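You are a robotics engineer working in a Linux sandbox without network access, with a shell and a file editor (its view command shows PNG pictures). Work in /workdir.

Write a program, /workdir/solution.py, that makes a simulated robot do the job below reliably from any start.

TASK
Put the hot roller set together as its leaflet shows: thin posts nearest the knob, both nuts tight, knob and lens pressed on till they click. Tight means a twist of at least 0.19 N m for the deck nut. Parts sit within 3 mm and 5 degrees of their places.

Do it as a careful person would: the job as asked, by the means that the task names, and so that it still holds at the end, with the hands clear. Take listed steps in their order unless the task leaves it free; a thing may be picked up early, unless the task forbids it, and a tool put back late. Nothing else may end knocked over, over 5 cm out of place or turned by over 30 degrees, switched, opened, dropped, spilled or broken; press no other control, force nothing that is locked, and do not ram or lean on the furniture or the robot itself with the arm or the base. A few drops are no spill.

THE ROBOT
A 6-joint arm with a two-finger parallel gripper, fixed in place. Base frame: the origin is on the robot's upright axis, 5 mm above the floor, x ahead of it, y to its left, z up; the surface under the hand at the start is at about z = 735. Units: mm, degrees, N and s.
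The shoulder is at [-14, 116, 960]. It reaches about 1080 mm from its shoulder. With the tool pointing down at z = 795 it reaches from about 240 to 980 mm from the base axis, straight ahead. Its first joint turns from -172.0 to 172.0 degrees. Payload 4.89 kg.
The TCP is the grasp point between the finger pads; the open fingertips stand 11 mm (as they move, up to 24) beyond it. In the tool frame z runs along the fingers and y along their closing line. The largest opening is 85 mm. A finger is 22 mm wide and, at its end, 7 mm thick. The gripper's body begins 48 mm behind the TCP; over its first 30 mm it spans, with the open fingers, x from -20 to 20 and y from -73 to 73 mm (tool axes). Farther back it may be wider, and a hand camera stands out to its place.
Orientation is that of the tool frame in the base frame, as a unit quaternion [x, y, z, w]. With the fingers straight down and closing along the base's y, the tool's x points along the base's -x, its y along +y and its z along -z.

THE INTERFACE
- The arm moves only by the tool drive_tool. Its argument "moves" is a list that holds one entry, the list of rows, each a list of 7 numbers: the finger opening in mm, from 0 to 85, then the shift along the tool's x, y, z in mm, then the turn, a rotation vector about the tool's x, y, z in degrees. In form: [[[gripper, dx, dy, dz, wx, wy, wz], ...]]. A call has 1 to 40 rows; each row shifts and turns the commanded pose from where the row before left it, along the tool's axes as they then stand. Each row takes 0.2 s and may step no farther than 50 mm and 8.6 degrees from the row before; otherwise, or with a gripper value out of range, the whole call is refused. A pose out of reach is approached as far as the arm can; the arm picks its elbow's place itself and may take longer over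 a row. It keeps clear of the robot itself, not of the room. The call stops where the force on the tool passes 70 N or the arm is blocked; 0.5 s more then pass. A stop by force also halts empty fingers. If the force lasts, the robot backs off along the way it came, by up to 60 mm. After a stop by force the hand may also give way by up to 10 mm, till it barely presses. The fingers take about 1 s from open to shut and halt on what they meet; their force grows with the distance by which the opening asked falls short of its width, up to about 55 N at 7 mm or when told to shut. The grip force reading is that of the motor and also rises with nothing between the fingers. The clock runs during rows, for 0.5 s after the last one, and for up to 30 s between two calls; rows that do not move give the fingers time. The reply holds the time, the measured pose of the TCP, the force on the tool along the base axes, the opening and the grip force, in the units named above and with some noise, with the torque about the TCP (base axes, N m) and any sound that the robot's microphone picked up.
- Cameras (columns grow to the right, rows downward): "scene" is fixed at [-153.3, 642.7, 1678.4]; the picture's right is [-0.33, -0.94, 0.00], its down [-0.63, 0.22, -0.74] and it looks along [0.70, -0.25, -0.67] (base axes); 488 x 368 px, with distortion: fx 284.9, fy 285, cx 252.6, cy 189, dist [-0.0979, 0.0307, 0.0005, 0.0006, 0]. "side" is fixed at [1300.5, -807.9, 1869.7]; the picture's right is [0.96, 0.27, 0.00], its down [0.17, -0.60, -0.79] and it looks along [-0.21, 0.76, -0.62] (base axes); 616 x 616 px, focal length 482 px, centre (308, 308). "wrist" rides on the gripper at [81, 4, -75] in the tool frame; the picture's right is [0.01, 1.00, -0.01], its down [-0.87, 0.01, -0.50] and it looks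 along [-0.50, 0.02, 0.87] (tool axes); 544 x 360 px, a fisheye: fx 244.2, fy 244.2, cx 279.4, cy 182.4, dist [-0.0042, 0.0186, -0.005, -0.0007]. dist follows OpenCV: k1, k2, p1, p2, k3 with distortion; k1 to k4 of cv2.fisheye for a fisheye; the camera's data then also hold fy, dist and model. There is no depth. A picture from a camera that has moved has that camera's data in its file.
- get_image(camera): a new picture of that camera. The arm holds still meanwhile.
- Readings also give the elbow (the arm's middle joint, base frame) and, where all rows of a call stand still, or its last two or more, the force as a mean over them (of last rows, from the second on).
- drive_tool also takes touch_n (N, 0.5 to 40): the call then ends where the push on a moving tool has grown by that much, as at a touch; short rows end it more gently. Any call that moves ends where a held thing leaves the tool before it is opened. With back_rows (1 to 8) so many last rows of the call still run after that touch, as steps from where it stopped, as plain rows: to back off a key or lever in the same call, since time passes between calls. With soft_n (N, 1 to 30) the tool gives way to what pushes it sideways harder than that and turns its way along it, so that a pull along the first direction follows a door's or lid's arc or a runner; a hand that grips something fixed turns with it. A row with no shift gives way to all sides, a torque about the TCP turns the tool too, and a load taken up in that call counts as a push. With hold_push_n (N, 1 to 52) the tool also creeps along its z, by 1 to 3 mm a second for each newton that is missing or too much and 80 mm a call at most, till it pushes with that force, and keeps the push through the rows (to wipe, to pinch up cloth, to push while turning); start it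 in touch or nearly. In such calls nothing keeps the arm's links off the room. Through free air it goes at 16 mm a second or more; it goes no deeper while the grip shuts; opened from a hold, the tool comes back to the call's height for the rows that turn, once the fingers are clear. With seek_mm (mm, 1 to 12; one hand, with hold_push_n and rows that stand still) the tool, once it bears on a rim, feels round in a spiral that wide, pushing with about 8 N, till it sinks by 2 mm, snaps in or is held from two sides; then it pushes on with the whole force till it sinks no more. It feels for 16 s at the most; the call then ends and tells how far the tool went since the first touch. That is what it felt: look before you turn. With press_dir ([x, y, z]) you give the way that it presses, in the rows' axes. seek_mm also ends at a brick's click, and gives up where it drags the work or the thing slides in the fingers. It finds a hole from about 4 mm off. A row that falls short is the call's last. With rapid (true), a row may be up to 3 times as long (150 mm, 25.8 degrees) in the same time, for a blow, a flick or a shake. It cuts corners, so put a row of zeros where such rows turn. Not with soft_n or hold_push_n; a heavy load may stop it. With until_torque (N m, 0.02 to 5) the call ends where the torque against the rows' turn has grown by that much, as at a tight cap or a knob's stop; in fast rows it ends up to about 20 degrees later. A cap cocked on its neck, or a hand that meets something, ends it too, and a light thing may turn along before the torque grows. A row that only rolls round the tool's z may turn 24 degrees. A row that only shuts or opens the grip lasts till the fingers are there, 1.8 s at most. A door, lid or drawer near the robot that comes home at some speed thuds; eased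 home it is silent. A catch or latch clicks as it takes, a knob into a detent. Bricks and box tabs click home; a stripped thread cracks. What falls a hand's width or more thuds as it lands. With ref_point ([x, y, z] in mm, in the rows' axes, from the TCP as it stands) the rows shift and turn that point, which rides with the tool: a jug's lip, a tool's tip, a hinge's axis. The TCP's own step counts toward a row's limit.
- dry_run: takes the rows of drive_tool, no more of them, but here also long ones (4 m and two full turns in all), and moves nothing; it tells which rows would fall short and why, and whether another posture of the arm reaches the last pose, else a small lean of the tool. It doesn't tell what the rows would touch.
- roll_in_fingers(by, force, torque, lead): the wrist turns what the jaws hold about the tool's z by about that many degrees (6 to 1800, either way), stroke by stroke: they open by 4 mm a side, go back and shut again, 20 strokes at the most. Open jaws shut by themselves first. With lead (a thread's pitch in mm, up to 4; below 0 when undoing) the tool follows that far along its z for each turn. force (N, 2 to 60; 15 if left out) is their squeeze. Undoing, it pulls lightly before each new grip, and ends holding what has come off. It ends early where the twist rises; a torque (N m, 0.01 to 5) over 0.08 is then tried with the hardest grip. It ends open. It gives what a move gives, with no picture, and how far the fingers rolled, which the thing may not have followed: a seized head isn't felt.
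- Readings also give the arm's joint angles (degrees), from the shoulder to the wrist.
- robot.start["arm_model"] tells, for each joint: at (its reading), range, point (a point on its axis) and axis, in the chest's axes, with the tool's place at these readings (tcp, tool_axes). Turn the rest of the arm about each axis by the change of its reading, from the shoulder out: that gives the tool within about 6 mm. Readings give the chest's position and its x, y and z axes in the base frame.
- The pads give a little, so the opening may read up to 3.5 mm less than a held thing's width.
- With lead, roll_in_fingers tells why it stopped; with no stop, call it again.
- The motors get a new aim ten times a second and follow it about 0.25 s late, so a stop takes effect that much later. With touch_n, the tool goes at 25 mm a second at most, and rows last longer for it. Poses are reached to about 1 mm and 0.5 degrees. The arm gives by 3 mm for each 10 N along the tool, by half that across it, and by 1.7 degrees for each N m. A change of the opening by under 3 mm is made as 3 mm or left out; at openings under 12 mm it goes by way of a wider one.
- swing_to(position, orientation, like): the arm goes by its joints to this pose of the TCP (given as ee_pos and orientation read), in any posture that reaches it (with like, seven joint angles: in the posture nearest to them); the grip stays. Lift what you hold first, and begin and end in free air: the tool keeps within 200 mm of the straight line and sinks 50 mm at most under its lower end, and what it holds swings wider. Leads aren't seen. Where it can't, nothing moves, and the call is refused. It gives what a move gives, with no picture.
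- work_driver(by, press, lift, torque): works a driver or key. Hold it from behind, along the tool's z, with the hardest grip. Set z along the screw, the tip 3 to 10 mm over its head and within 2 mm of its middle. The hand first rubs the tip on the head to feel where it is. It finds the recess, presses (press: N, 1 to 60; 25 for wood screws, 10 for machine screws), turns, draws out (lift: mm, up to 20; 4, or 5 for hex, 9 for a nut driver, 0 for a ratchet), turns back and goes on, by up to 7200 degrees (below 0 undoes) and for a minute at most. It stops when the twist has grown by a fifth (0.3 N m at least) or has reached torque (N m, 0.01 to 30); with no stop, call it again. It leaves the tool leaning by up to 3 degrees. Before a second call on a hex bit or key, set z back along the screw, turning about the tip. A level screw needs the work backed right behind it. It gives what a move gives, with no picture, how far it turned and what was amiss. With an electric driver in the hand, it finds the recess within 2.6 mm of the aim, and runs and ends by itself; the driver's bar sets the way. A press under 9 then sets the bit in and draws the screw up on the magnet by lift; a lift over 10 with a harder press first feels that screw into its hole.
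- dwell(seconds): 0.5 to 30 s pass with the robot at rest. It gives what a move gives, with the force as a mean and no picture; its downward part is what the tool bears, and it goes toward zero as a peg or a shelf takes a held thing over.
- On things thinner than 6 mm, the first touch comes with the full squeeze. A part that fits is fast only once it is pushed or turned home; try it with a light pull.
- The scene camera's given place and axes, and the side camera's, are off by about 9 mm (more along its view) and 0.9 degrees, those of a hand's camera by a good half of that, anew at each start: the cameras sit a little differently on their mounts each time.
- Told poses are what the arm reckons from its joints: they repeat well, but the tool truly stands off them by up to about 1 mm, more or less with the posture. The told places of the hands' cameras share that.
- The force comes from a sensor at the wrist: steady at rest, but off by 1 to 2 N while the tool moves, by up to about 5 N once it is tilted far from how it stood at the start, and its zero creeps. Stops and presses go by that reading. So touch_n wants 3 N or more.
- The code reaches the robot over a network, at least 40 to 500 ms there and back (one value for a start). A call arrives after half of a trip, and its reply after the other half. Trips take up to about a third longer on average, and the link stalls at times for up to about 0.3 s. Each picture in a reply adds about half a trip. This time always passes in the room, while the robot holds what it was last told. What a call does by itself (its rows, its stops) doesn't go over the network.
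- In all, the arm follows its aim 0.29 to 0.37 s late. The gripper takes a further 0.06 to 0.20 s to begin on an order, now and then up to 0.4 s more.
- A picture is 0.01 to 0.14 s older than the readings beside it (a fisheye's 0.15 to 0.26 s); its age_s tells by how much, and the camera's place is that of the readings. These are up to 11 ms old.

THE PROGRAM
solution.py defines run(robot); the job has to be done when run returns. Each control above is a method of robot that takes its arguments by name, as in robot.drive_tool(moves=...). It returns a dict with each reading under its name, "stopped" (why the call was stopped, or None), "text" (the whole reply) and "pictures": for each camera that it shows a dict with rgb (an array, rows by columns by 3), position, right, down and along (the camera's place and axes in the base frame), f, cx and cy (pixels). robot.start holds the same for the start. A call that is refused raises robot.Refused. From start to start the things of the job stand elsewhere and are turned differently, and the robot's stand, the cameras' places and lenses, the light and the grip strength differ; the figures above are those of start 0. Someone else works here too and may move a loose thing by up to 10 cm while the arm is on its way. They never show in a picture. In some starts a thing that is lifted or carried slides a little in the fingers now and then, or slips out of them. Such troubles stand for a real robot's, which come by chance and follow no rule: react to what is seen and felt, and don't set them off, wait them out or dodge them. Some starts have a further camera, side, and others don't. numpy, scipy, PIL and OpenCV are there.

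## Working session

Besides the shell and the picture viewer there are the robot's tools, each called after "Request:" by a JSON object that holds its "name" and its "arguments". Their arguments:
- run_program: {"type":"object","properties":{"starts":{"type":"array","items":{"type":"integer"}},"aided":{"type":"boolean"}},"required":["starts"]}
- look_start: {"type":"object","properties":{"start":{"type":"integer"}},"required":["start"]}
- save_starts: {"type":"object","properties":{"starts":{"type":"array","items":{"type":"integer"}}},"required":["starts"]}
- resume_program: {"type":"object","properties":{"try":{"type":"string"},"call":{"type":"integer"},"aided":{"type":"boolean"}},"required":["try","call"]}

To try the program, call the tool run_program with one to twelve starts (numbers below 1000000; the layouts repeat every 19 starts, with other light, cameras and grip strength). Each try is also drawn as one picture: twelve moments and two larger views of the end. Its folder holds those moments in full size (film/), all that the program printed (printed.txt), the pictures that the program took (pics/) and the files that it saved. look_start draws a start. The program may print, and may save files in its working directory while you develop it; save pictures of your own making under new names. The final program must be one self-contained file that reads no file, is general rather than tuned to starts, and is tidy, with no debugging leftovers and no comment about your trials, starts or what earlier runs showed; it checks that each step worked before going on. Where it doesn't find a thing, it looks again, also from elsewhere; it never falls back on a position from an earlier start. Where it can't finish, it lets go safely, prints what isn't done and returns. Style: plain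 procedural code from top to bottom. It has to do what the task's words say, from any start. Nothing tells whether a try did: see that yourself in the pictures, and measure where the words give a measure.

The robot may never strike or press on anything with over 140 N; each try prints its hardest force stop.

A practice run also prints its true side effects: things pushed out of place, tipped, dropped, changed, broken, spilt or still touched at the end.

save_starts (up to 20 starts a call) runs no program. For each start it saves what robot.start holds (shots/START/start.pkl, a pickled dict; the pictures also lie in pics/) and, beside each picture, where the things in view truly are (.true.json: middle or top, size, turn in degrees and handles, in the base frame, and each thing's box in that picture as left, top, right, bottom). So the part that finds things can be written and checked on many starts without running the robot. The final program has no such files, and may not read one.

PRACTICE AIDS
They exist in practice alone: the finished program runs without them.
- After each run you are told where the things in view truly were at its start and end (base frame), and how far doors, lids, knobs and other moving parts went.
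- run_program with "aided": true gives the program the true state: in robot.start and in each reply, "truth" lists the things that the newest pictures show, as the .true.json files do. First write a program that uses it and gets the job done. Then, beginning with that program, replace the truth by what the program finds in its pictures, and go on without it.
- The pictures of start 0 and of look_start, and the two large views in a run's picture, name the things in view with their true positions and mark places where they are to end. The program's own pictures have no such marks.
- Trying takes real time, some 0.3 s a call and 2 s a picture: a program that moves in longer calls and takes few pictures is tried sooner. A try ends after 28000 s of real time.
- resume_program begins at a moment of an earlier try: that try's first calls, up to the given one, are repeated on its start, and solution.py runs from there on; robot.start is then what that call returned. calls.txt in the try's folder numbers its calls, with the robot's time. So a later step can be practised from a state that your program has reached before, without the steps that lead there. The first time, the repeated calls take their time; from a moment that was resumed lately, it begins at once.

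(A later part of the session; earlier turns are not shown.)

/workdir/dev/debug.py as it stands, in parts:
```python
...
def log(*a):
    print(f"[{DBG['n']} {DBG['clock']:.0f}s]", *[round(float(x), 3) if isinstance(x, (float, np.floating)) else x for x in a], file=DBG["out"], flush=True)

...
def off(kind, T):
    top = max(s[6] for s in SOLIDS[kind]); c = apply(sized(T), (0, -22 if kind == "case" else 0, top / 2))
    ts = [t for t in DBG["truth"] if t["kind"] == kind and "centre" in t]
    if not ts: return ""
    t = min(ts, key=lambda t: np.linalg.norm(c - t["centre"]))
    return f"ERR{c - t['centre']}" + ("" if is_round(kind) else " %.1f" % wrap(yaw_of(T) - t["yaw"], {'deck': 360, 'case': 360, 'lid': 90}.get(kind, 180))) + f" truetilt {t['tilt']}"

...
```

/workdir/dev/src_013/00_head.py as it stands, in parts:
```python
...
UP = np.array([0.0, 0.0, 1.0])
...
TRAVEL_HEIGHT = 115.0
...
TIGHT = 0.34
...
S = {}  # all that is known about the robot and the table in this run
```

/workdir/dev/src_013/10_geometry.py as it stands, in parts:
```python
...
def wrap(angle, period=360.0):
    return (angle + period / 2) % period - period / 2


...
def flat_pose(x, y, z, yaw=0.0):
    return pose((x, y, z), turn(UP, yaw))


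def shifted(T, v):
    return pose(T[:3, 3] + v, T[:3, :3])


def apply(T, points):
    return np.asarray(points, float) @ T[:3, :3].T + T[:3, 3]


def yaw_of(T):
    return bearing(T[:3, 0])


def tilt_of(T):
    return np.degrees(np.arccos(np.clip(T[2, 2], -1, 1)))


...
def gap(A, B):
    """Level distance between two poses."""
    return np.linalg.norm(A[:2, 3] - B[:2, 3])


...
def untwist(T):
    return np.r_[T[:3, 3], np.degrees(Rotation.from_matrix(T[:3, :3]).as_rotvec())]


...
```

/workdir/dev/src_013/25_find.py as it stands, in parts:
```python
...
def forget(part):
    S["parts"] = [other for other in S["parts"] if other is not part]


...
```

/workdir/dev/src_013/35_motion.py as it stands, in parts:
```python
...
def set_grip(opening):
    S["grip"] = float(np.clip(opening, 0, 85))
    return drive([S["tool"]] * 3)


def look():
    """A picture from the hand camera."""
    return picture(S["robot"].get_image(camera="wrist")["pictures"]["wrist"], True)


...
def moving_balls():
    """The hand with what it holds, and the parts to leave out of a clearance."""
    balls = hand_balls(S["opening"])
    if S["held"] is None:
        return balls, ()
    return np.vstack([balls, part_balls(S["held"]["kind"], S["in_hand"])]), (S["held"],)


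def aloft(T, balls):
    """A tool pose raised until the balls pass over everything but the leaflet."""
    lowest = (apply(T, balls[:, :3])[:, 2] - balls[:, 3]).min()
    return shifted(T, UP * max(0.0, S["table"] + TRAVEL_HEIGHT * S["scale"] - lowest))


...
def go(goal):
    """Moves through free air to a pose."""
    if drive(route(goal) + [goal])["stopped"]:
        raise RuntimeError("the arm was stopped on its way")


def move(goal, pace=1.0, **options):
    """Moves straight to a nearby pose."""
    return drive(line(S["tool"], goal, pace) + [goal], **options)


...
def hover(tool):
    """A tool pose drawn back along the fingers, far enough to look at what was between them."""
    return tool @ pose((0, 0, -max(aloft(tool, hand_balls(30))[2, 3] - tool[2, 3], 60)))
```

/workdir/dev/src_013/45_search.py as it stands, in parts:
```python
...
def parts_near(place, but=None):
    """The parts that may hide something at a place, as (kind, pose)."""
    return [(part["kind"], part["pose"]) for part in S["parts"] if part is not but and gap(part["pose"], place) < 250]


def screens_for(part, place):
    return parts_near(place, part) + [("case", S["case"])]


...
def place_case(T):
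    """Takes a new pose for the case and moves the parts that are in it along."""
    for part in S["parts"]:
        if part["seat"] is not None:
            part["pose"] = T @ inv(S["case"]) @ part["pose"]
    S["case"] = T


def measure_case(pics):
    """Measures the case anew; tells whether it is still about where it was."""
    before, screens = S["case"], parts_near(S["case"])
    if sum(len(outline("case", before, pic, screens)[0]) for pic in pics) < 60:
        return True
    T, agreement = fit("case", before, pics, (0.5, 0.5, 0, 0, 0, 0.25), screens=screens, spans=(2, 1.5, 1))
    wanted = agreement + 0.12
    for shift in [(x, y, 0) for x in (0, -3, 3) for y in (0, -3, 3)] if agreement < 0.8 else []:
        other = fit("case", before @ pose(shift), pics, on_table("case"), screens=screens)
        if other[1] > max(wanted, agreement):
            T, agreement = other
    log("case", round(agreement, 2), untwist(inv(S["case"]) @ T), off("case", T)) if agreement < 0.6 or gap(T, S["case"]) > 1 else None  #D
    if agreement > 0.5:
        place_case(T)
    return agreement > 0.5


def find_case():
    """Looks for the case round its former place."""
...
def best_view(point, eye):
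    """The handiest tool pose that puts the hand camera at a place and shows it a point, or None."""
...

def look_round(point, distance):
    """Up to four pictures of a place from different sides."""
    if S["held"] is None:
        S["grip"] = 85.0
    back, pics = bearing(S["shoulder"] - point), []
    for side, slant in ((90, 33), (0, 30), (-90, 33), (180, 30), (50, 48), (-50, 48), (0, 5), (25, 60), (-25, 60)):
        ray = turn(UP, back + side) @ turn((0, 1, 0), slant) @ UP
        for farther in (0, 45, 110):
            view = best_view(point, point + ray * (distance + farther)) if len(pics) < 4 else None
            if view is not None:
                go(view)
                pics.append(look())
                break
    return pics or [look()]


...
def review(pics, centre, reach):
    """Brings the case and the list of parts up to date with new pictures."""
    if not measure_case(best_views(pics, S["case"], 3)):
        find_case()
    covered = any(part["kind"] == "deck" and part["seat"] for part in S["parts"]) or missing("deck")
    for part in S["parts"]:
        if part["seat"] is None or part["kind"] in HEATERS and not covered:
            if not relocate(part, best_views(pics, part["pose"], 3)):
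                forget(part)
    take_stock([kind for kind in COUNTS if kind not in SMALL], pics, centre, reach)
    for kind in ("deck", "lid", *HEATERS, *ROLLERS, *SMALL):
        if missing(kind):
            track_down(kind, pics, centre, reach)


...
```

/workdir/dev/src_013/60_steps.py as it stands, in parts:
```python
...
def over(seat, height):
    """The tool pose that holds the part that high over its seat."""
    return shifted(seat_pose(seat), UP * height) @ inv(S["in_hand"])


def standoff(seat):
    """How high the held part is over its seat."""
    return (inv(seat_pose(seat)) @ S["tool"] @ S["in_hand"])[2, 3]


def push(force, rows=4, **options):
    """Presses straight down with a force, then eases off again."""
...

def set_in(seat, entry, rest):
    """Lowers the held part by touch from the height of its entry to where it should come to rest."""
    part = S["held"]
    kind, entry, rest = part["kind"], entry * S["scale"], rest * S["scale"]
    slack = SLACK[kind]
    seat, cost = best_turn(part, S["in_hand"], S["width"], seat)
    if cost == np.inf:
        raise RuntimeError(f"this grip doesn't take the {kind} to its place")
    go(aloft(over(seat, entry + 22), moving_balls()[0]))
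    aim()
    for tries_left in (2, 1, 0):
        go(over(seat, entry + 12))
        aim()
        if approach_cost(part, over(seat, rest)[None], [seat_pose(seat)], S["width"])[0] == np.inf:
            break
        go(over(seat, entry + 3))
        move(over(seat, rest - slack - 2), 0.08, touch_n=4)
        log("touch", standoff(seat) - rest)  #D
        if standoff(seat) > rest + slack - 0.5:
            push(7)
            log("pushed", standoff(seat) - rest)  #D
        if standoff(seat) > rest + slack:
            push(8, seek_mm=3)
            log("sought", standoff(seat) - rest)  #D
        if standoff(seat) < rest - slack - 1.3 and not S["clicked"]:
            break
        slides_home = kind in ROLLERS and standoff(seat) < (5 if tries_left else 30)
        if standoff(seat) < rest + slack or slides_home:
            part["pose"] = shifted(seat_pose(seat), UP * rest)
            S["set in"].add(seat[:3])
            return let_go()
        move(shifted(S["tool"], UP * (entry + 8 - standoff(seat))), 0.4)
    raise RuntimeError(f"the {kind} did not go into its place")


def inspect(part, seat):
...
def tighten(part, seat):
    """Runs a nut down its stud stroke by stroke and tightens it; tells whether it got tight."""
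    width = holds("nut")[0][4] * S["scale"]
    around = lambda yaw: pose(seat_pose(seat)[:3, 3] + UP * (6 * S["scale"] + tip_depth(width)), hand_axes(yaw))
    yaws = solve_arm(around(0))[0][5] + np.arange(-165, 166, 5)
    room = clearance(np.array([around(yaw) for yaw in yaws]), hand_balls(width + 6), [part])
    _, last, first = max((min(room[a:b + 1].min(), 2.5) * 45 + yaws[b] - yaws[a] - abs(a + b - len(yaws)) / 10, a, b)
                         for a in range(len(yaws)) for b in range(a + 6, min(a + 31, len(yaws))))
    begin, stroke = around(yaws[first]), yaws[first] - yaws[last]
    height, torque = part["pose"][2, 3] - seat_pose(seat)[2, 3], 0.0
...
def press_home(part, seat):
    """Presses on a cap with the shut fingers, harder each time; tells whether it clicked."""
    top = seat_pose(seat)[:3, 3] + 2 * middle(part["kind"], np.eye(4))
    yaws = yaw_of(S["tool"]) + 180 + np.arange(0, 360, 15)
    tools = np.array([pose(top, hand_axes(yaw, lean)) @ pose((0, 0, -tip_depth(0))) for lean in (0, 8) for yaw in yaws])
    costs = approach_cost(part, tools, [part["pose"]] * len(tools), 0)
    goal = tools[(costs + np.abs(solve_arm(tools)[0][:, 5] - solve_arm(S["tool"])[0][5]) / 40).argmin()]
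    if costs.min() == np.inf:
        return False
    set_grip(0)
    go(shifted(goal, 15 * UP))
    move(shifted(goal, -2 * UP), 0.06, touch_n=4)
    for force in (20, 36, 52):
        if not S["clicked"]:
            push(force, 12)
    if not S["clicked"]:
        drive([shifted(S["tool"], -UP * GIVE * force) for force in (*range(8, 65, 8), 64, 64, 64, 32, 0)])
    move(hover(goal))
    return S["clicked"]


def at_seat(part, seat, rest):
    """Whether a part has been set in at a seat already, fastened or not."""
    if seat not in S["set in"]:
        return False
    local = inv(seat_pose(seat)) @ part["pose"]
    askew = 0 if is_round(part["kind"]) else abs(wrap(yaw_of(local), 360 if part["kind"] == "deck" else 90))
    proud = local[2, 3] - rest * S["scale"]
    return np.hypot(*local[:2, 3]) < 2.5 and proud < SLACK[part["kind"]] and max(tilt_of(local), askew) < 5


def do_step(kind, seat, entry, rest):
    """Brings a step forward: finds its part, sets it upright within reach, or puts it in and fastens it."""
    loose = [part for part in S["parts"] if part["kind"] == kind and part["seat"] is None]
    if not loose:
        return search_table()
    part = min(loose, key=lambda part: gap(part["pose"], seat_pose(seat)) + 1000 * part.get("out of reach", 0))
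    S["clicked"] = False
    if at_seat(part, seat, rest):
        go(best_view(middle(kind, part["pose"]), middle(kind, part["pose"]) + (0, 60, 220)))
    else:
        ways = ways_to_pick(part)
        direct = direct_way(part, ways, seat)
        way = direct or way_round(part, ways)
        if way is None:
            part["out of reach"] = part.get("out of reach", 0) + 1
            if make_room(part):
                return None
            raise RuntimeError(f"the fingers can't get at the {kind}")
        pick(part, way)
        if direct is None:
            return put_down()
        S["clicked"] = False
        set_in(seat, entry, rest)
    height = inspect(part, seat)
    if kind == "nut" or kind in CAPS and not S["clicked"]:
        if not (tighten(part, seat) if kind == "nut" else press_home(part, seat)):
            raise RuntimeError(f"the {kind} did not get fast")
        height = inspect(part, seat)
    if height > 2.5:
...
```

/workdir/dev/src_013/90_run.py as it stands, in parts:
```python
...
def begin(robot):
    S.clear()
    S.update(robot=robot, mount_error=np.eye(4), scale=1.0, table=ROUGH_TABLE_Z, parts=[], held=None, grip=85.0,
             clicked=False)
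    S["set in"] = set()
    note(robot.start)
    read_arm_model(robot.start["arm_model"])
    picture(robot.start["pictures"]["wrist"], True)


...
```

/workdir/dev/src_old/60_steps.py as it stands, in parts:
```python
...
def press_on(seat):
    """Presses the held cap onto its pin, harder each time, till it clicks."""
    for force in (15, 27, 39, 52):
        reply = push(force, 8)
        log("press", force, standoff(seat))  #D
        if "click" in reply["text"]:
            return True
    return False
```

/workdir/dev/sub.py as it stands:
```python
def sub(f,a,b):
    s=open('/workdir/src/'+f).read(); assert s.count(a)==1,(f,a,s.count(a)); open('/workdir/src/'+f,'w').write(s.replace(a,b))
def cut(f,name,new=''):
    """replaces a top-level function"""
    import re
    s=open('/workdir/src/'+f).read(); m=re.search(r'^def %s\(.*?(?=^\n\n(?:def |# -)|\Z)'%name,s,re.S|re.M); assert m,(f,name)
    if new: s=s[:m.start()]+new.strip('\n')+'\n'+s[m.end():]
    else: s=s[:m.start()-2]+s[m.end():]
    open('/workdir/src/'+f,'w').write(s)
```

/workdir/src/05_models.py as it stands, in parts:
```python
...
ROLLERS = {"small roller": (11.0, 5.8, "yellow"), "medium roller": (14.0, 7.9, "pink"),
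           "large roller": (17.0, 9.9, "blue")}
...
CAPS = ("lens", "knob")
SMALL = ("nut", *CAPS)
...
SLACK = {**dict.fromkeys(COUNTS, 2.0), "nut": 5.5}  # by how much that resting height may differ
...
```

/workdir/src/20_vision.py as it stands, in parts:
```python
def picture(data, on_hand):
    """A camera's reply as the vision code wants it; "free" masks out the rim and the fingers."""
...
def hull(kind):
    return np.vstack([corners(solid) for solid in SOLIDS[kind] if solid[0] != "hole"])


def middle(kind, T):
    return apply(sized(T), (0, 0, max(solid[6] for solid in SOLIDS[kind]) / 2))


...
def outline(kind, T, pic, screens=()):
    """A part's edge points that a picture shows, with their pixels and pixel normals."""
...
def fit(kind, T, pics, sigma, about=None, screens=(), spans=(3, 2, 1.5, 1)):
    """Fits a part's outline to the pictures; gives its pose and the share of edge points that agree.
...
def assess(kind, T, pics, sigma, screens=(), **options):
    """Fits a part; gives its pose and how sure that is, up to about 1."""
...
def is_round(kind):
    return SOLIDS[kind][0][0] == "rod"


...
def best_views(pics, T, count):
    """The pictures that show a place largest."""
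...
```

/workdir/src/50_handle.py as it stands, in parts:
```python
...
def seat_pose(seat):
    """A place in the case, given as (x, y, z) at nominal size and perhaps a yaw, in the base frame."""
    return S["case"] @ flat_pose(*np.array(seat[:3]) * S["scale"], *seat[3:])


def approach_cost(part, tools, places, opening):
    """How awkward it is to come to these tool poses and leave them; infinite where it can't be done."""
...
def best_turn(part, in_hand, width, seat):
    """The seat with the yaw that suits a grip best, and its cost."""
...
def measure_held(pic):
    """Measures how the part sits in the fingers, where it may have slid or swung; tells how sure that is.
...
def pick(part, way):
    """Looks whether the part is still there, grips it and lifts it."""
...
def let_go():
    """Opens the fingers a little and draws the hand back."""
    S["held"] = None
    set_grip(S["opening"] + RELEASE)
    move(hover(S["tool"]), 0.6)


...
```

```bash
cd /workdir && cat > /tmp/e.py <<'E'
exec(open('/workdir/dev/sub.py').read())
cut('45_search.py','measure_case','''
def measure_case(pics):
    """Measures the case anew. If it seems to have moved, the hand goes to look at it from all sides."""
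    before, screens = S["case"], parts_near(S["case"])
    if sum(len(outline("case", before, pic, screens)[0]) for pic in pics) < 60:
        return
    T, agreement = fit("case", before, pics, (1, 1, 0, 0, 0, 0.5), screens=screens)
    log("case", round(agreement, 2), untwist(inv(S["case"]) @ T), off("case", T)) if agreement < 0.75 or gap(T, S["case"]) > 1 else None  #D
    if agreement > 0.7 and np.abs(apply(T - before, hull("case"))).max() < 2:
        place_case(T)
    else:
        find_case()
''')
sub('45_search.py','''    if not measure_case(best_views(pics, S["case"], 3)):
        find_case()
''','''    measure_case(best_views(pics, S["case"], 3))
''')
cut('60_steps.py','aim','''
def aim(seat, height):
    """Brings the held part over its seat, and there measures both the part and the case in one picture."""
    go(over(seat, height))
    pic = look()
    measure_held(pic)
    measure_case([pic])
    if gap(S["tool"], pic["tool"]) > 5:
        go(aloft(over(seat, height), moving_balls()[0]))
''')
cut('60_steps.py','set_in','''
def set_in(seat, entry, rest):
    """Lowers the held part by touch from the height of its entry to where it should come to rest."""
    part = S["held"]
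    kind, entry, rest = part["kind"], entry * S["scale"], rest * S["scale"]
    slack = SLACK[kind]
    seat, cost = best_turn(part, S["in_hand"], S["width"], seat)
    if cost == np.inf:
        raise RuntimeError(f"this grip doesn't take the {kind} to its place")
    aim(seat, max(entry + 22, (TRAVEL_HEIGHT + 1 - seat[2]) * S["scale"]))
    for tries_left in (2, 1, 0):
        aim(seat, entry + 12)
        if approach_cost(part, over(seat, rest)[None], [seat_pose(seat)], S["width"])[0] == np.inf:
            break
        go(over(seat, entry + 3))
        S["clicked"] = False
        move(over(seat, rest - slack - 2), 0.08, touch_n=4)
        log("touch", standoff(seat) - rest)  #D
        if standoff(seat) > rest + slack - 0.5 and not S["clicked"]:
            push(7)
            log("pushed", standoff(seat) - rest)  #D
        if standoff(seat) > rest + slack and not S["clicked"]:
            push(8, seek_mm=3)
            log("sought", standoff(seat) - rest)  #D
        proud = standoff(seat) - rest
        slides_home = kind in ROLLERS and 0 < proud < (7 if tries_left else 30)
        if -slack - 1.3 < proud < slack or slides_home or kind in CAPS and S["clicked"]:
            part["pose"] = shifted(seat_pose(seat), UP * rest)
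            S["set in"].add(seat[:3])
            return let_go()
        move(shifted(S["tool"], UP * (entry + 8 - standoff(seat))), 0.4)
        if proud < 0:
            break
    raise RuntimeError(f"the {kind} did not go into its place")
''')
cut('60_steps.py','inspect','''
def inspect(part, seat, highest):
    """Checks that a part sits at its seat, and no higher than it may; in doubt it looks from more sides."""
    kind = part["kind"]
    turned = flat_pose(0, 0, 0, yaw_of(part["pose"]) - yaw_of(S["case"]))
    set_grip(85)
    pics = [look()]
    for again in (False, True):
        if again:
            pics += look_round(middle(kind, seat_pose(seat)), 200 if is_round(kind) else 260)
        measure_case(pics)
        screens = screens_for(part, part["pose"])
        starts = [shifted(seat_pose(seat), UP * height) @ turned for height in (0, 3, 6, 9)]
        T, sure = max((assess(kind, T, pics, (0.7, 0.7, 3, 2, 2, 2), screens) for T in starts), key=lambda r: r[1])
        offset = (inv(seat_pose(seat)) @ T)[:3, 3]
        log("INSPECT", kind, round(sure, 2), offset, round(tilt_of(T), 1), off(kind, T), "AGAIN" * again)  #D
        if sure > 0.3 and np.hypot(*offset[:2]) < 3 and offset[2] < highest and tilt_of(T) < 5:
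            part["pose"] = T
            return
    forget(part)
    raise RuntimeError(f"the {kind} doesn't sit in its place")
''')
sub('60_steps.py','''        S["clicked"] = False
        set_in(seat, entry, rest)
    height = inspect(part, seat)
    if kind == "nut" or kind in CAPS and not S["clicked"]:
        if not (tighten(part, seat) if kind == "nut" else press_home(part, seat)):
            raise RuntimeError(f"the {kind} did not get fast")
        height = inspect(part, seat)
    if height > 2.5:
        raise RuntimeError(f"the {kind} is not all the way down")
    part["seat"] = seat
''','''        set_in(seat, entry, rest)
        if kind in CAPS and S["clicked"]:
            S["fast"].add(seat)
    if kind in SMALL and seat not in S["fast"]:
        inspect(part, seat, entry)
        if not (tighten(part, seat) if kind == "nut" else press_home(part, seat)):
            raise RuntimeError(f"the {kind} did not get fast")
        S["fast"].add(seat)
    inspect(part, seat, 2.5)
    part["seat"] = seat
''')
sub('60_steps.py','''    S["clicked"] = False
    if at_seat(''','''    if at_seat(''')
sub('60_steps.py','''    go(shifted(goal, 15 * UP))
''','''    go(shifted(goal, 15 * UP))
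    S["clicked"] = False
''')
sub('90_run.py','''    S["set in"] = set()
''','''    S["set in"], S["fast"] = set(), set()
''')
E
python3 /tmp/e.py; grep -h "INSPECT" runs/013_start*/log.txt | python3 -c "
import sys,re,numpy as np,collections
np.set_printoptions(suppress=True,precision=2)
R=collections.defaultdict(list)
for l in sys.stdin:
    m=re.search(r'INSPECT ([a-z ]+) ([-\d.]+) \[([^\]]*)\] ([\d.]+)',l); R[m[1].split()[-1]].append([float(m[2]),*map(float,m[3].split()),float(m[4])])
for k,v in R.items(): v=np.array(v); print(k,len(v),v.min(0),np.median(v,0),v.max(0))
"
```

```text
heater 27 [ 0.61 -0.53 -0.79  0.16  0.  ] [ 0.71  0.   -0.06  0.65  0.3 ] [0.77 0.74 0.41 1.36 0.7 ]
deck 9 [ 0.79 -0.77 -0.26 -0.19  0.1 ] [ 0.85 -0.13  0.29  0.4   0.2 ] [0.89 0.97 1.07 1.16 0.3 ]
nut 36 [ 0.57 -1.03 -0.45 -1.99  0.1 ] [ 0.69  0.04 -0.06  2.61  0.4 ] [0.79 1.54 0.43 7.27 2.2 ]
roller 81 [ 0.57 -0.74 -0.76 -1.86  0.  ] [ 0.74  0.11  0.05 -0.13  0.4 ] [0.81 0.71 0.88 1.36 1.4 ]
lens 38 [ 0.22 -0.66 -0.86 -2.57  0.  ] [ 0.75 -0.13 -0.14  2.12  0.4 ] [ 0.88  0.69  0.34 12.01  0.9 ]
knob 16 [ 0.21 -0.11 -0.67 -1.53  0.1 ] [ 0.38  0.1  -0.11  1.59  0.7 ] [0.92 0.71 0.11 6.03 1.6 ]
lid 7 [ 0.37 -0.56 -1.03 -0.87  0.1 ] [ 0.67  0.01  0.14 -0.01  0.4 ] [0.79 0.75 0.41 1.58 2.  ]
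```

```bash
cd /workdir && cat > /tmp/e.py <<'E'
exec(open('/workdir/dev/sub.py').read())
cut('60_steps.py','at_seat','''
def at_seat(part, seat, rest):
    """Whether a part has been set in at a seat already, and is worth another look there."""
    local = inv(shifted(seat_pose(seat), UP * rest)) @ part["pose"]
    worth_it = S["chances"].get(seat, 0) > 0 or seat in S["snapped"]
    return worth_it and np.linalg.norm(local[:3, 3]) < 7 and tilt_of(local) < 15
''')
sub('60_steps.py','''            S["set in"].add(seat[:3])
''','''            S["chances"][seat[:3]] = 2
''')
sub('60_steps.py','''    if at_seat(part, seat, rest):
''','''    if at_seat(part, seat, rest):
        S["chances"][seat] -= 1
''')
sub('60_steps.py','''        if kind in CAPS and S["clicked"]:
            S["fast"].add(seat)
    if kind in SMALL and seat not in S["fast"]:
        inspect(part, seat, entry)
        if not (tighten(part, seat) if kind == "nut" else press_home(part, seat)):
            raise RuntimeError(f"the {kind} did not get fast")
        S["fast"].add(seat)
    inspect(part, seat, 2.5)
''','''        if kind in CAPS and S["clicked"]:
            S["snapped"].add(seat)
    if kind == "nut":
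        inspect(part, seat, entry)
        tighten(part, seat)
    elif kind in CAPS and seat not in S["snapped"]:
        inspect(part, seat, entry)
        press_home(part, seat)
    inspect(part, seat, 2.5)
''')
sub('60_steps.py','''        pick(part, way)
        if direct is None:''','''        pick(part, way)
        S["snapped"].discard(seat)
        if direct is None:''')
sub('60_steps.py','''    let_go()
    return torque >= TIGHT
''','''    let_go()
    if torque < TIGHT:
        raise RuntimeError("the nut did not get tight")
''')
sub('60_steps.py','and tightens it; tells whether it got tight."""','and tightens it."""')
sub('60_steps.py','harder each time; tells whether it clicked."""','harder each time, till it clicks."""')
sub('60_steps.py','''    if costs.min() == np.inf:
        return False
''','''    if costs.min() == np.inf:
        raise RuntimeError(f"the fingers can't get at the {part['kind']}")
''')
sub('60_steps.py','''    move(hover(goal))
    return S["clicked"]
''','''    move(hover(goal))
    if not S["clicked"]:
        raise RuntimeError(f"the {part['kind']} did not click")
    S["snapped"].add(seat)
''')
sub('60_steps.py','''        offset = (inv(seat_pose(seat)) @ T)[:3, 3]
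''','''        offset = (inv(seat_pose(seat)) @ T)[:3, 3]
        askew = 0 if is_round(kind) else abs(wrap(yaw_of(T) - yaw_of(S["case"]), 90))
''')
sub('60_steps.py','''offset[2] < highest and tilt_of(T) < 5:''','''offset[2] < highest and max(tilt_of(T), askew) < 4:''')
sub('90_run.py','''             clicked=False)
    S["set in"], S["fast"] = set(), set()
''','''             clicked=False, snapped=set(), chances={})
''')
E
python3 /tmp/e.py; python3 dev/build.py; sed -n '/^def do_step/,$p' src/60_steps.py
```

```text
1930 lines
def do_step(kind, seat, entry, rest):
    """Brings a step forward: finds its part, sets it upright within reach, or puts it in and fastens it."""
    loose = [part for part in S["parts"] if part["kind"] == kind and part["seat"] is None]
    if not loose:
        return search_table()
    part = min(loose, key=lambda part: gap(part["pose"], seat_pose(seat)) + 1000 * part.get("out of reach", 0))
    if at_seat(part, seat, rest):
        S["chances"][seat] -= 1
        go(best_view(middle(kind, part["pose"]), middle(kind, part["pose"]) + (0, 60, 220)))
    else:
        ways = ways_to_pick(part)
        direct = direct_way(part, ways, seat)
        way = direct or way_round(part, ways)
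        if way is None:
            part["out of reach"] = part.get("out of reach", 0) + 1
            if make_room(part):
                return None
            raise RuntimeError(f"the fingers can't get at the {kind}")
        pick(part, way)
        S["snapped"].discard(seat)
        if direct is None:
            return put_down()
        set_in(seat, entry, rest)
        if kind in CAPS and S["clicked"]:
            S["snapped"].add(seat)
    if kind == "nut":
        inspect(part, seat, entry)
        tighten(part, seat)
    elif kind in CAPS and seat not in S["snapped"]:
        inspect(part, seat, entry)
        press_home(part, seat)
    inspect(part, seat, 2.5)
    part["seat"] = seat
```

```bash
cd /workdir && cat > /tmp/e.py <<'E'
exec(open('/workdir/dev/sub.py').read())
sub('60_steps.py','''        go(best_view(middle(kind, part["pose"]), middle(kind, part["pose"]) + (0, 60, 220)))
''','''        look_round(middle(kind, part["pose"]), 220, 1)
''')
sub('45_search.py','''def look_round(point, distance):
    """Up to four pictures of a place from different sides."""''','''def look_round(point, distance, count=4):
    """Pictures of a place from different sides."""''')
sub('45_search.py','if len(pics) < 4 else None','if len(pics) < count else None')
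E
python3 /tmp/e.py; python3 dev/build.py
```

```text
1930 lines
```

Request:
{"name": "run_program", "arguments": {"starts": [23,25,26,31,32,33,34,35,36,37], "aided": true}}

```text
start 23: the program ran to its end; ended at 1160 s after 473 calls; force stops 0; side effects: none; picture: runs/014_start23/film.png
truly, at the start (base frame, mm): roller case middle [783.0, 3.0, 770.0], turned -94.0 degrees; thin post heater middle [696.0, 266.0, 777.0], turned -85.0 degrees; small hot roller middle [717.0, -201.0, 774.0], turned 167.0 degrees; small hot roller middle [586.0, -404.0, 774.0], turned -156.0 degrees; small hot roller middle [640.0, -465.0, 774.0], turned -34.0 degrees; medium post heater middle [761.0, 245.0, 777.0], turned -107.0 degrees; medium hot roller middle [581.0, 123.0, 774.0], turned 66.0 degrees; medium hot roller middle [461.0, -173.0, 774.0], turned 99.0 degrees; medium hot roller middle [663.0, -379.0, 774.0], turned 92.0 degrees; thick post heater middle [515.0, 118.0, 777.0], turned 91.0 degrees; large hot roller middle [773.0, -178.0, 774.0], turned -58.0 degrees; large hot roller middle [558.0, -463.0, 774.0], turned -2.0 degrees; large hot roller middle [596.0, -225.0, 774.0], turned -165.0 degrees; roller deck middle [862.0, -403.0, 756.0], turned -43.0 degrees; roller lid middle [905.0, 316.0, 791.0], turned -95.0 degrees; deck nut middle [452.0, 226.0, 753.0], turned -177.0 degrees
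truly, at the end (base frame, mm): roller case middle [783.0, 3.0, 770.0], turned -94.0 degrees; thin post heater middle [750.0, 5.0, 791.0], turned -94.0 degrees; small hot roller middle [754.0, 59.0, 807.0], turned -168.0 degrees; small hot roller middle [750.0, 5.0, 807.0], turned -144.0 degrees; small hot roller middle [746.0, -49.0, 807.0], turned -23.0 degrees; medium post heater middle [805.0, 1.0, 791.0], turned -94.0 degrees; medium hot roller middle [809.0, 56.0, 807.0], turned 63.0 degrees; medium hot roller middle [805.0, 0.0, 807.0], turned 95.0 degrees; medium hot roller middle [802.0, -53.0, 807.0], turned 113.0 degrees; thick post heater middle [859.0, -3.0, 791.0], turned 86.0 degrees; large hot roller middle [863.0, 51.0, 807.0], turned -17.0 degrees; large hot roller middle [855.0, -58.0, 807.0], turned 9.0 degrees; large hot roller middle [860.0, -3.0, 807.0], turned 176.0 degrees; roller deck middle [804.0, 1.0, 784.0], turned -94.0 degrees; roller lid middle [805.0, 1.0, 824.0], turned -94.0 degrees; deck nut middle [797.0, -103.0, 785.0], turned -171.0 degrees
The hot roller set is put together.

start 25: the program ran to its end; ended at 1201 s after 566 calls; force stops 0; side effects: none; picture: runs/014_start25/film.png
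truly, at the start (base frame, mm): roller case middle [599.0, 472.0, 758.0], turned -56.0 degrees; thin post heater middle [395.0, 676.0, 765.0], turned 125.0 degrees; small hot roller middle [476.0, 163.0, 762.0], turned 13.0 degrees; small hot roller middle [440.0, 379.0, 762.0], turned -79.0 degrees; small hot roller middle [410.0, 324.0, 762.0], turned 31.0 degrees; medium post heater middle [322.0, 366.0, 765.0], turned 54.0 degrees; medium hot roller middle [715.0, 324.0, 762.0], turned -164.0 degrees; medium hot roller middle [639.0, 223.0, 762.0], turned -142.0 degrees; medium hot roller middle [834.0, 388.0, 762.0], turned -10.0 degrees; thick post heater middle [298.0, 640.0, 765.0], turned 160.0 degrees; large hot roller middle [738.0, 133.0, 762.0], turned 17.0 degrees; large hot roller middle [591.0, 131.0, 762.0], turned -137.0 degrees; large hot roller middle [530.0, 261.0, 762.0], turned 7.0 degrees; roller deck middle [914.0, 244.0, 744.0], turned 44.0 degrees; roller lid middle [448.0, 815.0, 779.0], turned -32.0 degrees; deck nut middle [304.0, 446.0, 740.0], turned 146.0 degrees
truly, at the end (base frame, mm): roller case middle [599.0, 471.0, 758.0], turned -56.0 degrees; thin post heater middle [572.0, 453.0, 779.0], turned 125.0 degrees; small hot roller middle [603.0, 408.0, 795.0], turned 18.0 degrees; small hot roller middle [541.0, 498.0, 795.0], turned -72.0 degrees; small hot roller middle [571.0, 453.0, 795.0], turned 5.0 degrees; medium post heater middle [617.0, 484.0, 779.0], turned 124.0 degrees; medium hot roller middle [586.0, 529.0, 795.0], turned -145.0 degrees; medium hot roller middle [648.0, 439.0, 795.0], turned -168.0 degrees; medium hot roller middle [617.0, 483.0, 795.0], turned -36.0 degrees; thick post heater middle [662.0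, 515.0, 779.0], turned 124.0 degrees; large hot roller middle [662.0, 515.0, 795.0], turned 6.0 degrees; large hot roller middle [693.0, 470.0, 795.0], turned -147.0 degrees; large hot roller middle [632.0, 560.0, 795.0], turned -4.0 degrees; roller deck middle [617.0, 484.0, 772.0], turned -56.0 degrees; roller lid middle [617.0, 484.0, 812.0], turned -56.0 degrees; deck nut middle [558.0, 571.0, 773.0], turned 48.0 degrees
Looking again: the thin heater slipped.
Looking again: the thin heater slipped.
Looking again: the fingers missed the knob.
The hot roller set is put together.

start 26: the program ran to its end; ended at 1036 s after 482 calls; force stops 0; side effects: none; picture: runs/014_start26/film.png
truly, at the start (base frame, mm): roller case middle [526.0, 390.0, 761.0], turned -64.0 degrees; thin post heater middle [173.0, 404.0, 768.0], turned -54.0 degrees; small hot roller middle [605.0, 179.0, 765.0], turned -20.0 degrees; small hot roller middle [635.0, 62.0, 765.0], turned -11.0 degrees; small hot roller middle [452.0, 171.0, 765.0], turned 63.0 degrees; medium post heater middle [427.0, 623.0, 768.0], turned -139.0 degrees; medium hot roller middle [509.0, 125.0, 765.0], turned 129.0 degrees; medium hot roller middle [413.0, 128.0, 765.0], turned 159.0 degrees; medium hot roller middle [686.0, 87.0, 765.0], turned -174.0 degrees; thick post heater middle [320.0, 537.0, 768.0], turned -34.0 degrees; large hot roller middle [629.0, -20.0, 765.0], turned -27.0 degrees; large hot roller middle [323.0, 347.0, 765.0], turned 35.0 degrees; large hot roller middle [667.0, 206.0, 765.0], turned 165.0 degrees; roller deck middle [862.0, 234.0, 747.0], turned 39.0 degrees; roller lid middle [453.0, 827.0, 783.0], turned 51.0 degrees; deck nut middle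 [113.0, 512.0, 743.0], turned 175.0 degrees
truly, at the end (base frame, mm): roller case middle [523.0, 391.0, 761.0], turned -65.0 degrees; thin post heater middle [494.0, 377.0, 783.0], turned -65.0 degrees; small hot roller middle [494.0, 377.0, 798.0], turned 36.0 degrees; small hot roller middle [518.0, 326.0, 798.0], turned -16.0 degrees; small hot roller middle [470.0, 427.0, 798.0], turned 103.0 degrees; medium post heater middle [544.0, 401.0, 783.0], turned 115.0 degrees; medium hot roller middle [521.0, 451.0, 798.0], turned 155.0 degrees; medium hot roller middle [544.0, 400.0, 798.0], turned 139.0 degrees; medium hot roller middle [568.0, 351.0, 798.0], turned 166.0 degrees; thick post heater middle [594.0, 424.0, 783.0], turned -65.0 degrees; large hot roller middle [617.0, 374.0, 798.0], turned 58.0 degrees; large hot roller middle [571.0, 475.0, 798.0], turned 61.0 degrees; large hot roller middle [594.0, 424.0, 798.0], turned -125.0 degrees; roller deck middle [543.0, 401.0, 775.0], turned -65.0 degrees; roller lid middle [543.0, 401.0, 816.0], turned 25.0 degrees; deck nut middle [589.0, 304.0, 776.0], turned 154.0 degrees
The hot roller set is put together.

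start 31: the program ran to its end; ended at 1017 s after 476 calls; force stops 0; side effects: none; picture: runs/014_start31/film.png
truly, at the start (base frame, mm): roller case middle [646.0, 83.0, 762.0], turned -91.0 degrees; thin post heater middle [389.0, 46.0, 769.0], turned -94.0 degrees; small hot roller middle [681.0, -122.0, 766.0], turned -119.0 degrees; small hot roller middle [377.0, -247.0, 766.0], turned -147.0 degrees; small hot roller middle [494.0, -428.0, 766.0], turned -109.0 degrees; medium post heater middle [563.0, 296.0, 769.0], turned -107.0 degrees; medium hot roller middle [536.0, -224.0, 766.0], turned 103.0 degrees; medium hot roller middle [465.0, -280.0, 766.0], turned -129.0 degrees; medium hot roller middle [780.0, -79.0, 766.0], turned -66.0 degrees; thick post heater middle [457.0, 249.0, 769.0], turned -147.0 degrees; large hot roller middle [638.0, -289.0, 766.0], turned 107.0 degrees; large hot roller middle [528.0, -147.0, 766.0], turned -33.0 degrees; large hot roller middle [487.0, -29.0, 766.0], turned 66.0 degrees; roller deck middle [797.0, -251.0, 748.0], turned 101.0 degrees; roller lid middle [763.0, 400.0, 782.0], turned -94.0 degrees; deck nut middle [639.0, 399.0, 745.0], turned 78.0 degrees
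truly, at the end (base frame, mm): roller case middle [641.0, 81.0, 762.0], turned -89.0 degrees; thin post heater middle [609.0, 80.0, 782.0], turned -89.0 degrees; small hot roller middle [609.0, 132.0, 796.0], turned -88.0 degrees; small hot roller middle [609.0, 81.0, 796.0], turned -56.0 degrees; small hot roller middle [610.0, 28.0, 796.0], turned -78.0 degrees; medium post heater middle [662.0, 82.0, 782.0], turned -89.0 degrees; medium hot roller middle [661.0, 82.0, 796.0], turned 104.0 degrees; medium hot roller middle [663.0, 31.0, 796.0], turned -127.0 degrees; medium hot roller middle [661.0, 134.0, 796.0], turned -50.0 degrees; thick post heater middle [713.0, 83.0, 782.0], turned -89.0 degrees; large hot roller middle [714.0, 31.0, 796.0], turned 107.0 degrees; large hot roller middle [714.0, 83.0, 796.0], turned -47.0 degrees; large hot roller middle [712.0, 135.0, 796.0], turned 51.0 degrees; roller deck middle [661.0, 82.0, 775.0], turned -89.0 degrees; roller lid middle [662.0, 82.0, 813.0], turned -89.0 degrees; deck nut middle [660.0, 181.0, 776.0], turned -18.0 degrees
The hot roller set is put together.

start 32: the program ran to its end; ended at 1030 s after 471 calls; force stops 0; side effects: none; picture: runs/014_start32/film.png
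truly, at the start (base frame, mm): roller case middle [586.0, 399.0, 771.0], turned 44.0 degrees; thin post heater middle [319.0, 480.0, 778.0], turned -32.0 degrees; small hot roller middle [459.0, 188.0, 775.0], turned -142.0 degrees; small hot roller middle [651.0, 112.0, 775.0], turned -136.0 degrees; small hot roller middle [424.0, 243.0, 775.0], turned 60.0 degrees; medium post heater middle [374.0, 535.0, 778.0], turned -44.0 degrees; medium hot roller middle [628.0, 202.0, 775.0], turned -101.0 degrees; medium hot roller middle [757.0, 278.0, 775.0], turned -180.0 degrees; medium hot roller middle [736.0, 222.0, 775.0], turned -10.0 degrees; thick post heater middle [461.0, 641.0, 778.0], turned 30.0 degrees; large hot roller middle [520.0, 174.0, 775.0], turned 11.0 degrees; large hot roller middle [849.0, 28.0, 775.0], turned 70.0 degrees; large hot roller middle [534.0, -26.0, 775.0], turned 41.0 degrees; roller deck middle [928.0, 263.0, 757.0], turned -137.0 degrees; roller lid middle [386.0, 771.0, 793.0], turned 136.0 degrees; deck nut middle [193.0, 581.0, 753.0], turned 59.0 degrees
truly, at the end (base frame, mm): roller case middle [583.0, 399.0, 771.0], turned 44.0 degrees; thin post heater middle [606.0, 376.0, 793.0], turned -136.0 degrees; small hot roller middle [606.0, 375.0, 808.0], turned -143.0 degrees; small hot roller middle [646.0, 414.0, 808.0], turned -122.0 degrees; small hot roller middle [566.0, 338.0, 808.0], turned 58.0 degrees; medium post heater middle [568.0, 416.0, 793.0], turned -136.0 degrees; medium hot roller middle [528.0, 377.0, 808.0], turned -103.0 degrees; medium hot roller middle [568.0, 416.0, 808.0], turned 164.0 degrees; medium hot roller middle [609.0, 455.0, 808.0], turned -12.0 degrees; thick post heater middle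 [530.0, 456.0, 793.0], turned -136.0 degrees; large hot roller middle [490.0, 418.0, 808.0], turned 39.0 degrees; large hot roller middle [571.0, 495.0, 808.0], turned 114.0 degrees; large hot roller middle [531.0, 456.0, 808.0], turned 84.0 degrees; roller deck middle [569.0, 416.0, 786.0], turned 44.0 degrees; roller lid middle [569.0, 417.0, 826.0], turned 134.0 degrees; deck nut middle [645.0, 490.0, 786.0], turned 177.0 degrees
The hot roller set is put together.

start 33: the program ran to its end; ended at 1096 s after 474 calls; force stops 0; side effects: none; picture: runs/014_start33/film.png
truly, at the start (base frame, mm): roller case middle [476.0, 444.0, 768.0], turned -54.0 degrees; thin post heater middle [267.0, 334.0, 774.0], turned -53.0 degrees; small hot roller middle [709.0, 90.0, 772.0], turned -33.0 degrees; small hot roller middle [520.0, 248.0, 772.0], turned -144.0 degrees; small hot roller middle [550.0, 139.0, 772.0], turned 158.0 degrees; medium post heater middle [161.0, 514.0, 774.0], turned 32.0 degrees; medium hot roller middle [752.0, 115.0, 772.0], turned 97.0 degrees; medium hot roller middle [567.0, 25.0, 772.0], turned -4.0 degrees; medium hot roller middle [613.0, 341.0, 772.0], turned 134.0 degrees; thick post heater middle [275.0, 592.0, 774.0], turned -20.0 degrees; large hot roller middle [445.0, 190.0, 772.0], turned -19.0 degrees; large hot roller middle [696.0, 34.0, 772.0], turned -15.0 degrees; large hot roller middle [698.0, 198.0, 772.0], turned -156.0 degrees; roller deck middle [883.0, 257.0, 755.0], turned -131.0 degrees; roller lid middle [418.0, 812.0, 788.0], turned -110.0 degrees; deck nut middle [65.0, 540.0, 751.0], turned 36.0 degrees
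truly, at the end (base frame, mm): roller case middle [476.0, 444.0, 768.0], turned -54.0 degrees; thin post heater middle [452.0, 426.0, 788.0], turned -54.0 degrees; small hot roller middle [482.0, 385.0, 802.0], turned -27.0 degrees; small hot roller middle [421.0, 467.0, 802.0], turned -122.0 degrees; small hot roller middle [452.0, 427.0, 802.0], turned -135.0 degrees; medium post heater middle [493.0, 456.0, 788.0], turned -54.0 degrees; medium hot roller middle [494.0, 457.0, 802.0], turned 89.0 degrees; medium hot roller middle [524.0, 415.0, 802.0], turned 3.0 degrees; medium hot roller middle [464.0, 498.0, 802.0], turned 155.0 degrees; thick post heater middle [533.0, 486.0, 788.0], turned -53.0 degrees; large hot roller middle [503.0, 527.0, 802.0], turned 32.0 degrees; large hot roller middle [564.0, 446.0, 802.0], turned 21.0 degrees; large hot roller middle [533.0, 486.0, 802.0], turned -165.0 degrees; roller deck middle [492.0, 456.0, 781.0], turned -54.0 degrees; roller lid middle [492.0, 456.0, 818.0], turned -144.0 degrees; deck nut middle [551.0, 377.0, 782.0], turned 107.0 degrees
The hot roller set is put together.

start 34: the program ran to its end; ended at 1157 s after 509 calls; force stops 0; side effects: none; picture: runs/014_start34/film.png
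truly, at the start (base frame, mm): roller case middle [669.0, -352.0, 770.0], turned -121.0 degrees; thin post heater middle [633.0, -52.0, 777.0], turned 89.0 degrees; small hot roller middle [340.0, -543.0, 774.0], turned -23.0 degrees; small hot roller middle [502.0, -323.0, 774.0], turned -97.0 degrees; small hot roller middle [295.0, -497.0, 774.0], turned 48.0 degrees; medium post heater middle [858.0, -139.0, 777.0], turned 33.0 degrees; medium hot roller middle [451.0, -497.0, 774.0], turned -78.0 degrees; medium hot roller middle [589.0, -605.0, 774.0], turned -139.0 degrees; medium hot roller middle [637.0, -516.0, 774.0], turned 108.0 degrees; thick post heater middle [748.0, -112.0, 777.0], turned -172.0 degrees; large hot roller middle [301.0, -409.0, 774.0], turned 179.0 degrees; large hot roller middle [491.0, -232.0, 774.0], turned 156.0 degrees; large hot roller middle [581.0, -515.0, 774.0], turned -152.0 degrees; roller deck middle [555.0, -738.0, 756.0], turned 142.0 degrees; roller lid middle [1047.0, -230.0, 791.0], turned 39.0 degrees; deck nut middle [704.0, 42.0, 753.0], turned 56.0 degrees
truly, at the end (base frame, mm): roller case middle [669.0, -352.0, 770.0], turned -121.0 degrees; thin post heater middle [642.0, -335.0, 791.0], turned 59.0 degrees; small hot roller middle [642.0, -336.0, 806.0], turned -9.0 degrees; small hot roller middle [669.0, -289.0, 806.0], turned -82.0 degrees; small hot roller middle [614.0, -382.0, 806.0], turned 63.0 degrees; medium post heater middle [689.0, -363.0, 791.0], turned 59.0 degrees; medium hot roller middle [661.0, -410.0, 806.0], turned -93.0 degrees; medium hot roller middle [689.0, -363.0, 806.0], turned -154.0 degrees; medium hot roller middle [716.0, -318.0, 806.0], turned -177.0 degrees;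 thick post heater middle [735.0, -391.0, 791.0], turned -121.0 degrees; large hot roller middle [707.0, -437.0, 806.0], turned 179.0 degrees; large hot roller middle [735.0, -390.0, 806.0], turned 125.0 degrees; large hot roller middle [763.0, -345.0, 806.0], turned -152.0 degrees; roller deck middle [688.0, -362.0, 784.0], turned -121.0 degrees; roller lid middle [689.0, -363.0, 823.0], turned 59.0 degrees; deck nut middle [635.0, -453.0, 785.0], turned 112.0 degrees
The hot roller set is put together.

start 35: the program ran to its end; ended at 1452 s after 587 calls; force stops 0; side effects: hr lid is still touched; picture: runs/014_start35/film.png
truly, at the start (base frame, mm): roller case middle [685.0, 74.0, 767.0], turned -81.0 degrees; thin post heater middle [509.0, 276.0, 773.0], turned 98.0 degrees; small hot roller middle [381.0, -21.0, 770.0], turned -61.0 degrees; small hot roller middle [355.0, -98.0, 770.0], turned -75.0 degrees; small hot roller middle [723.0, -130.0, 770.0], turned -49.0 degrees; medium post heater middle [373.0, 271.0, 773.0], turned 73.0 degrees; medium hot roller middle [695.0, -267.0, 770.0], turned 179.0 degrees; medium hot roller middle [459.0, -366.0, 770.0], turned 100.0 degrees; medium hot roller middle [504.0, 73.0, 770.0], turned -96.0 degrees; thick post heater middle [631.0, 404.0, 773.0], turned 77.0 degrees; large hot roller middle [668.0, -401.0, 770.0], turned -81.0 degrees; large hot roller middle [571.0, -282.0, 770.0], turned 165.0 degrees; large hot roller middle [566.0, -143.0, 770.0], turned -36.0 degrees; roller deck middle [852.0, -250.0, 753.0], turned -65.0 degrees; roller lid middle [892.0, 422.0, 786.0], turned -99.0 degrees; deck nut middle [808.0, -77.0, 750.0], turned 165.0 degrees
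truly, at the end (base frame, mm): roller case middle [684.0, 73.0, 767.0], turned -81.0 degrees; thin post heater middle [654.0, 69.0, 786.0], turned 99.0 degrees; small hot roller middle [655.0, 69.0, 801.0], turned -52.0 degrees; small hot roller middle [662.0, 18.0, 801.0], turned -65.0 degrees; small hot roller middle [646.0, 119.0, 801.0], turned -24.0 degrees; medium post heater middle [705.0, 77.0, 786.0], turned 99.0 degrees; medium hot roller middle [705.0, 76.0, 801.0], turned 173.0 degrees; medium hot roller middle [713.0, 27.0, 801.0], turned 124.0 degrees; medium hot roller middle [696.0, 127.0, 801.0], turned -86.0 degrees; thick post heater middle [755.0, 85.0, 786.0], turned 99.0 degrees; large hot roller middle [764.0, 34.0, 801.0], turned -52.0 degrees; large hot roller middle [756.0, 86.0, 801.0], turned 174.0 degrees; large hot roller middle [747.0, 136.0, 801.0], turned -27.0 degrees; roller deck middle [705.0, 77.0, 780.0], turned -81.0 degrees; roller lid middle [893.0, 422.0, 897.0], turned -99.0 degrees; deck nut middle [689.0, 174.0, 780.0], turned -29.0 degrees
Looking again: the thick heater slipped.
Looking again: the fingers missed the deck.
Looking again: the deck slipped.
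Looking again: the large roller slipped.
Looking again: the knob sits badly in the fingers.
Looking again: the knob slipped.
Looking again: no clear way for the arm.
Looking again: no clear way for the arm.
Looking again: no clear way for the arm.
Looking again: no clear way for the arm.
Looking again: no clear way for the arm.
Looking again: no clear way for the arm.
Looking again: no clear way for the arm.
Looking again: no clear way for the arm.
Looking again: no clear way for the arm.
Looking again: no clear way for the arm.
Looking again: no clear way for the arm.
Looking again: no clear way for the arm.
Stopped: gave up on the lid.
Stopped: no clear way for the arm.
Not done: lid.

start 36: the program ran to its end; ended at 1065 s after 511 calls; force stops 0; side effects: none; picture: runs/014_start36/film.png
truly, at the start (base frame, mm): roller case middle [433.0, 528.0, 764.0], turned -43.0 degrees; thin post heater middle [1.0, 590.0, 770.0], turned 88.0 degrees; small hot roller middle [625.0, 220.0, 767.0], turned 24.0 degrees; small hot roller middle [626.0, 587.0, 767.0], turned -103.0 degrees; small hot roller middle [560.0, 369.0, 767.0], turned 13.0 degrees; medium post heater middle [205.0, 623.0, 770.0], turned 9.0 degrees; medium hot roller middle [482.0, 182.0, 767.0], turned 85.0 degrees; medium hot roller middle [360.0, 193.0, 767.0], turned 156.0 degrees; medium hot roller middle [335.0, 376.0, 767.0], turned -177.0 degrees; thick post heater middle [282.0, 696.0, 770.0], turned -2.0 degrees; large hot roller middle [493.0, 333.0, 767.0], turned 158.0 degrees; large hot roller middle [296.0, 406.0, 767.0], turned -72.0 degrees; large hot roller middle [437.0, 202.0, 767.0], turned -108.0 degrees; roller deck middle [776.0, 352.0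, 750.0], turned -43.0 degrees; roller lid middle [365.0, 943.0, 784.0], turned -143.0 degrees; deck nut middle [93.0, 431.0, 746.0], turned 112.0 degrees
truly, at the end (base frame, mm): roller case middle [432.0, 529.0, 764.0], turned -44.0 degrees; thin post heater middle [410.0, 506.0, 784.0], turned 136.0 degrees; small hot roller middle [448.0, 469.0, 799.0], turned 25.0 degrees; small hot roller middle [409.0, 505.0, 799.0], turned -117.0 degrees; small hot roller middle [372.0, 542.0, 799.0], turned 30.0 degrees; medium post heater middle [447.0, 545.0, 784.0], turned -44.0 degrees; medium hot roller middle [485.0, 507.0, 799.0], turned 86.0 degrees; medium hot roller middle [447.0, 545.0, 799.0], turned -128.0 degrees; medium hot roller middle [409.0, 582.0, 799.0], turned -161.0 degrees; thick post heater middle [483.0, 582.0, 784.0], turned -44.0 degrees; large hot roller middle [483.0, 581.0, 799.0], turned -138.0 degrees; large hot roller middle [445.0, 619.0, 799.0], turned 4.0 degrees; large hot roller middle [522.0, 546.0, 799.0], turned -126.0 degrees; roller deck middle [446.0, 544.0, 777.0], turned -44.0 degrees; roller lid middle [447.0, 544.0, 816.0], turned -134.0 degrees; deck nut middle [520.0, 473.0, 778.0], turned 29.0 degrees
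The hot roller set is put together.

start 37: the program ran to its end; ended at 1162 s after 545 calls; force stops 0; side effects: none; picture: runs/014_start37/film.png
truly, at the start (base frame, mm): roller case middle [405.0, 639.0, 772.0], turned -50.0 degrees; thin post heater middle [93.0, 516.0, 779.0], turned 153.0 degrees; small hot roller middle [325.0, 424.0, 776.0], turned -49.0 degrees; small hot roller middle [549.0, 523.0, 776.0], turned 151.0 degrees; small hot roller middle [746.0, 262.0, 776.0], turned 165.0 degrees; medium post heater middle [112.0, 841.0, 779.0], turned 41.0 degrees; medium hot roller middle [540.0, 390.0, 776.0], turned 81.0 degrees; medium hot roller middle [514.0, 167.0, 776.0], turned 150.0 degrees; medium hot roller middle [599.0, 583.0, 776.0], turned -116.0 degrees; thick post heater middle [280.0, 736.0, 779.0], turned -136.0 degrees; large hot roller middle [485.0, 303.0, 776.0], turned -39.0 degrees; large hot roller middle [478.0, 380.0, 776.0], turned 2.0 degrees; large hot roller middle [654.0, 544.0, 776.0], turned 63.0 degrees; roller deck middle [849.0, 480.0, 759.0], turned 37.0 degrees; roller lid middle [290.0, 948.0, 792.0], turned -55.0 degrees; deck nut middle [33.0, 647.0, 756.0], turned 87.0 degrees
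truly, at the end (base frame, mm): roller case middle [405.0, 638.0, 772.0], turned -51.0 degrees; thin post heater middle [382.0, 619.0, 792.0], turned 129.0 degrees; small hot roller middle [350.0, 658.0, 806.0], turned -40.0 degrees; small hot roller middle [381.0, 620.0, 806.0], turned -169.0 degrees; small hot roller middle [414.0, 580.0, 806.0], turned -133.0 degrees; medium post heater middle [421.0, 651.0, 792.0], turned -51.0 degrees; medium hot roller middle [421.0, 651.0, 806.0], turned 133.0 degrees; medium hot roller middle [452.0, 613.0, 806.0], turned -126.0 degrees; medium hot roller middle [390.0, 690.0, 806.0], turned -108.0 degrees; thick post heater middle [459.0, 683.0, 792.0], turned 130.0 degrees; large hot roller middle [490.0, 644.0, 806.0], turned 8.0 degrees; large hot roller middle [459.0, 682.0, 806.0], turned 71.0 degrees; large hot roller middle [427.0, 721.0, 806.0], turned 103.0 degrees; roller deck middle [420.0, 650.0, 785.0], turned -51.0 degrees; roller lid middle [421.0, 650.0, 821.0], turned -51.0 degrees; deck nut middle [481.0, 576.0, 786.0], turned 163.0 degrees
Looking again: the thin heater slipped.
Looking again: the large roller slipped.
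The hot roller set is put together.
```

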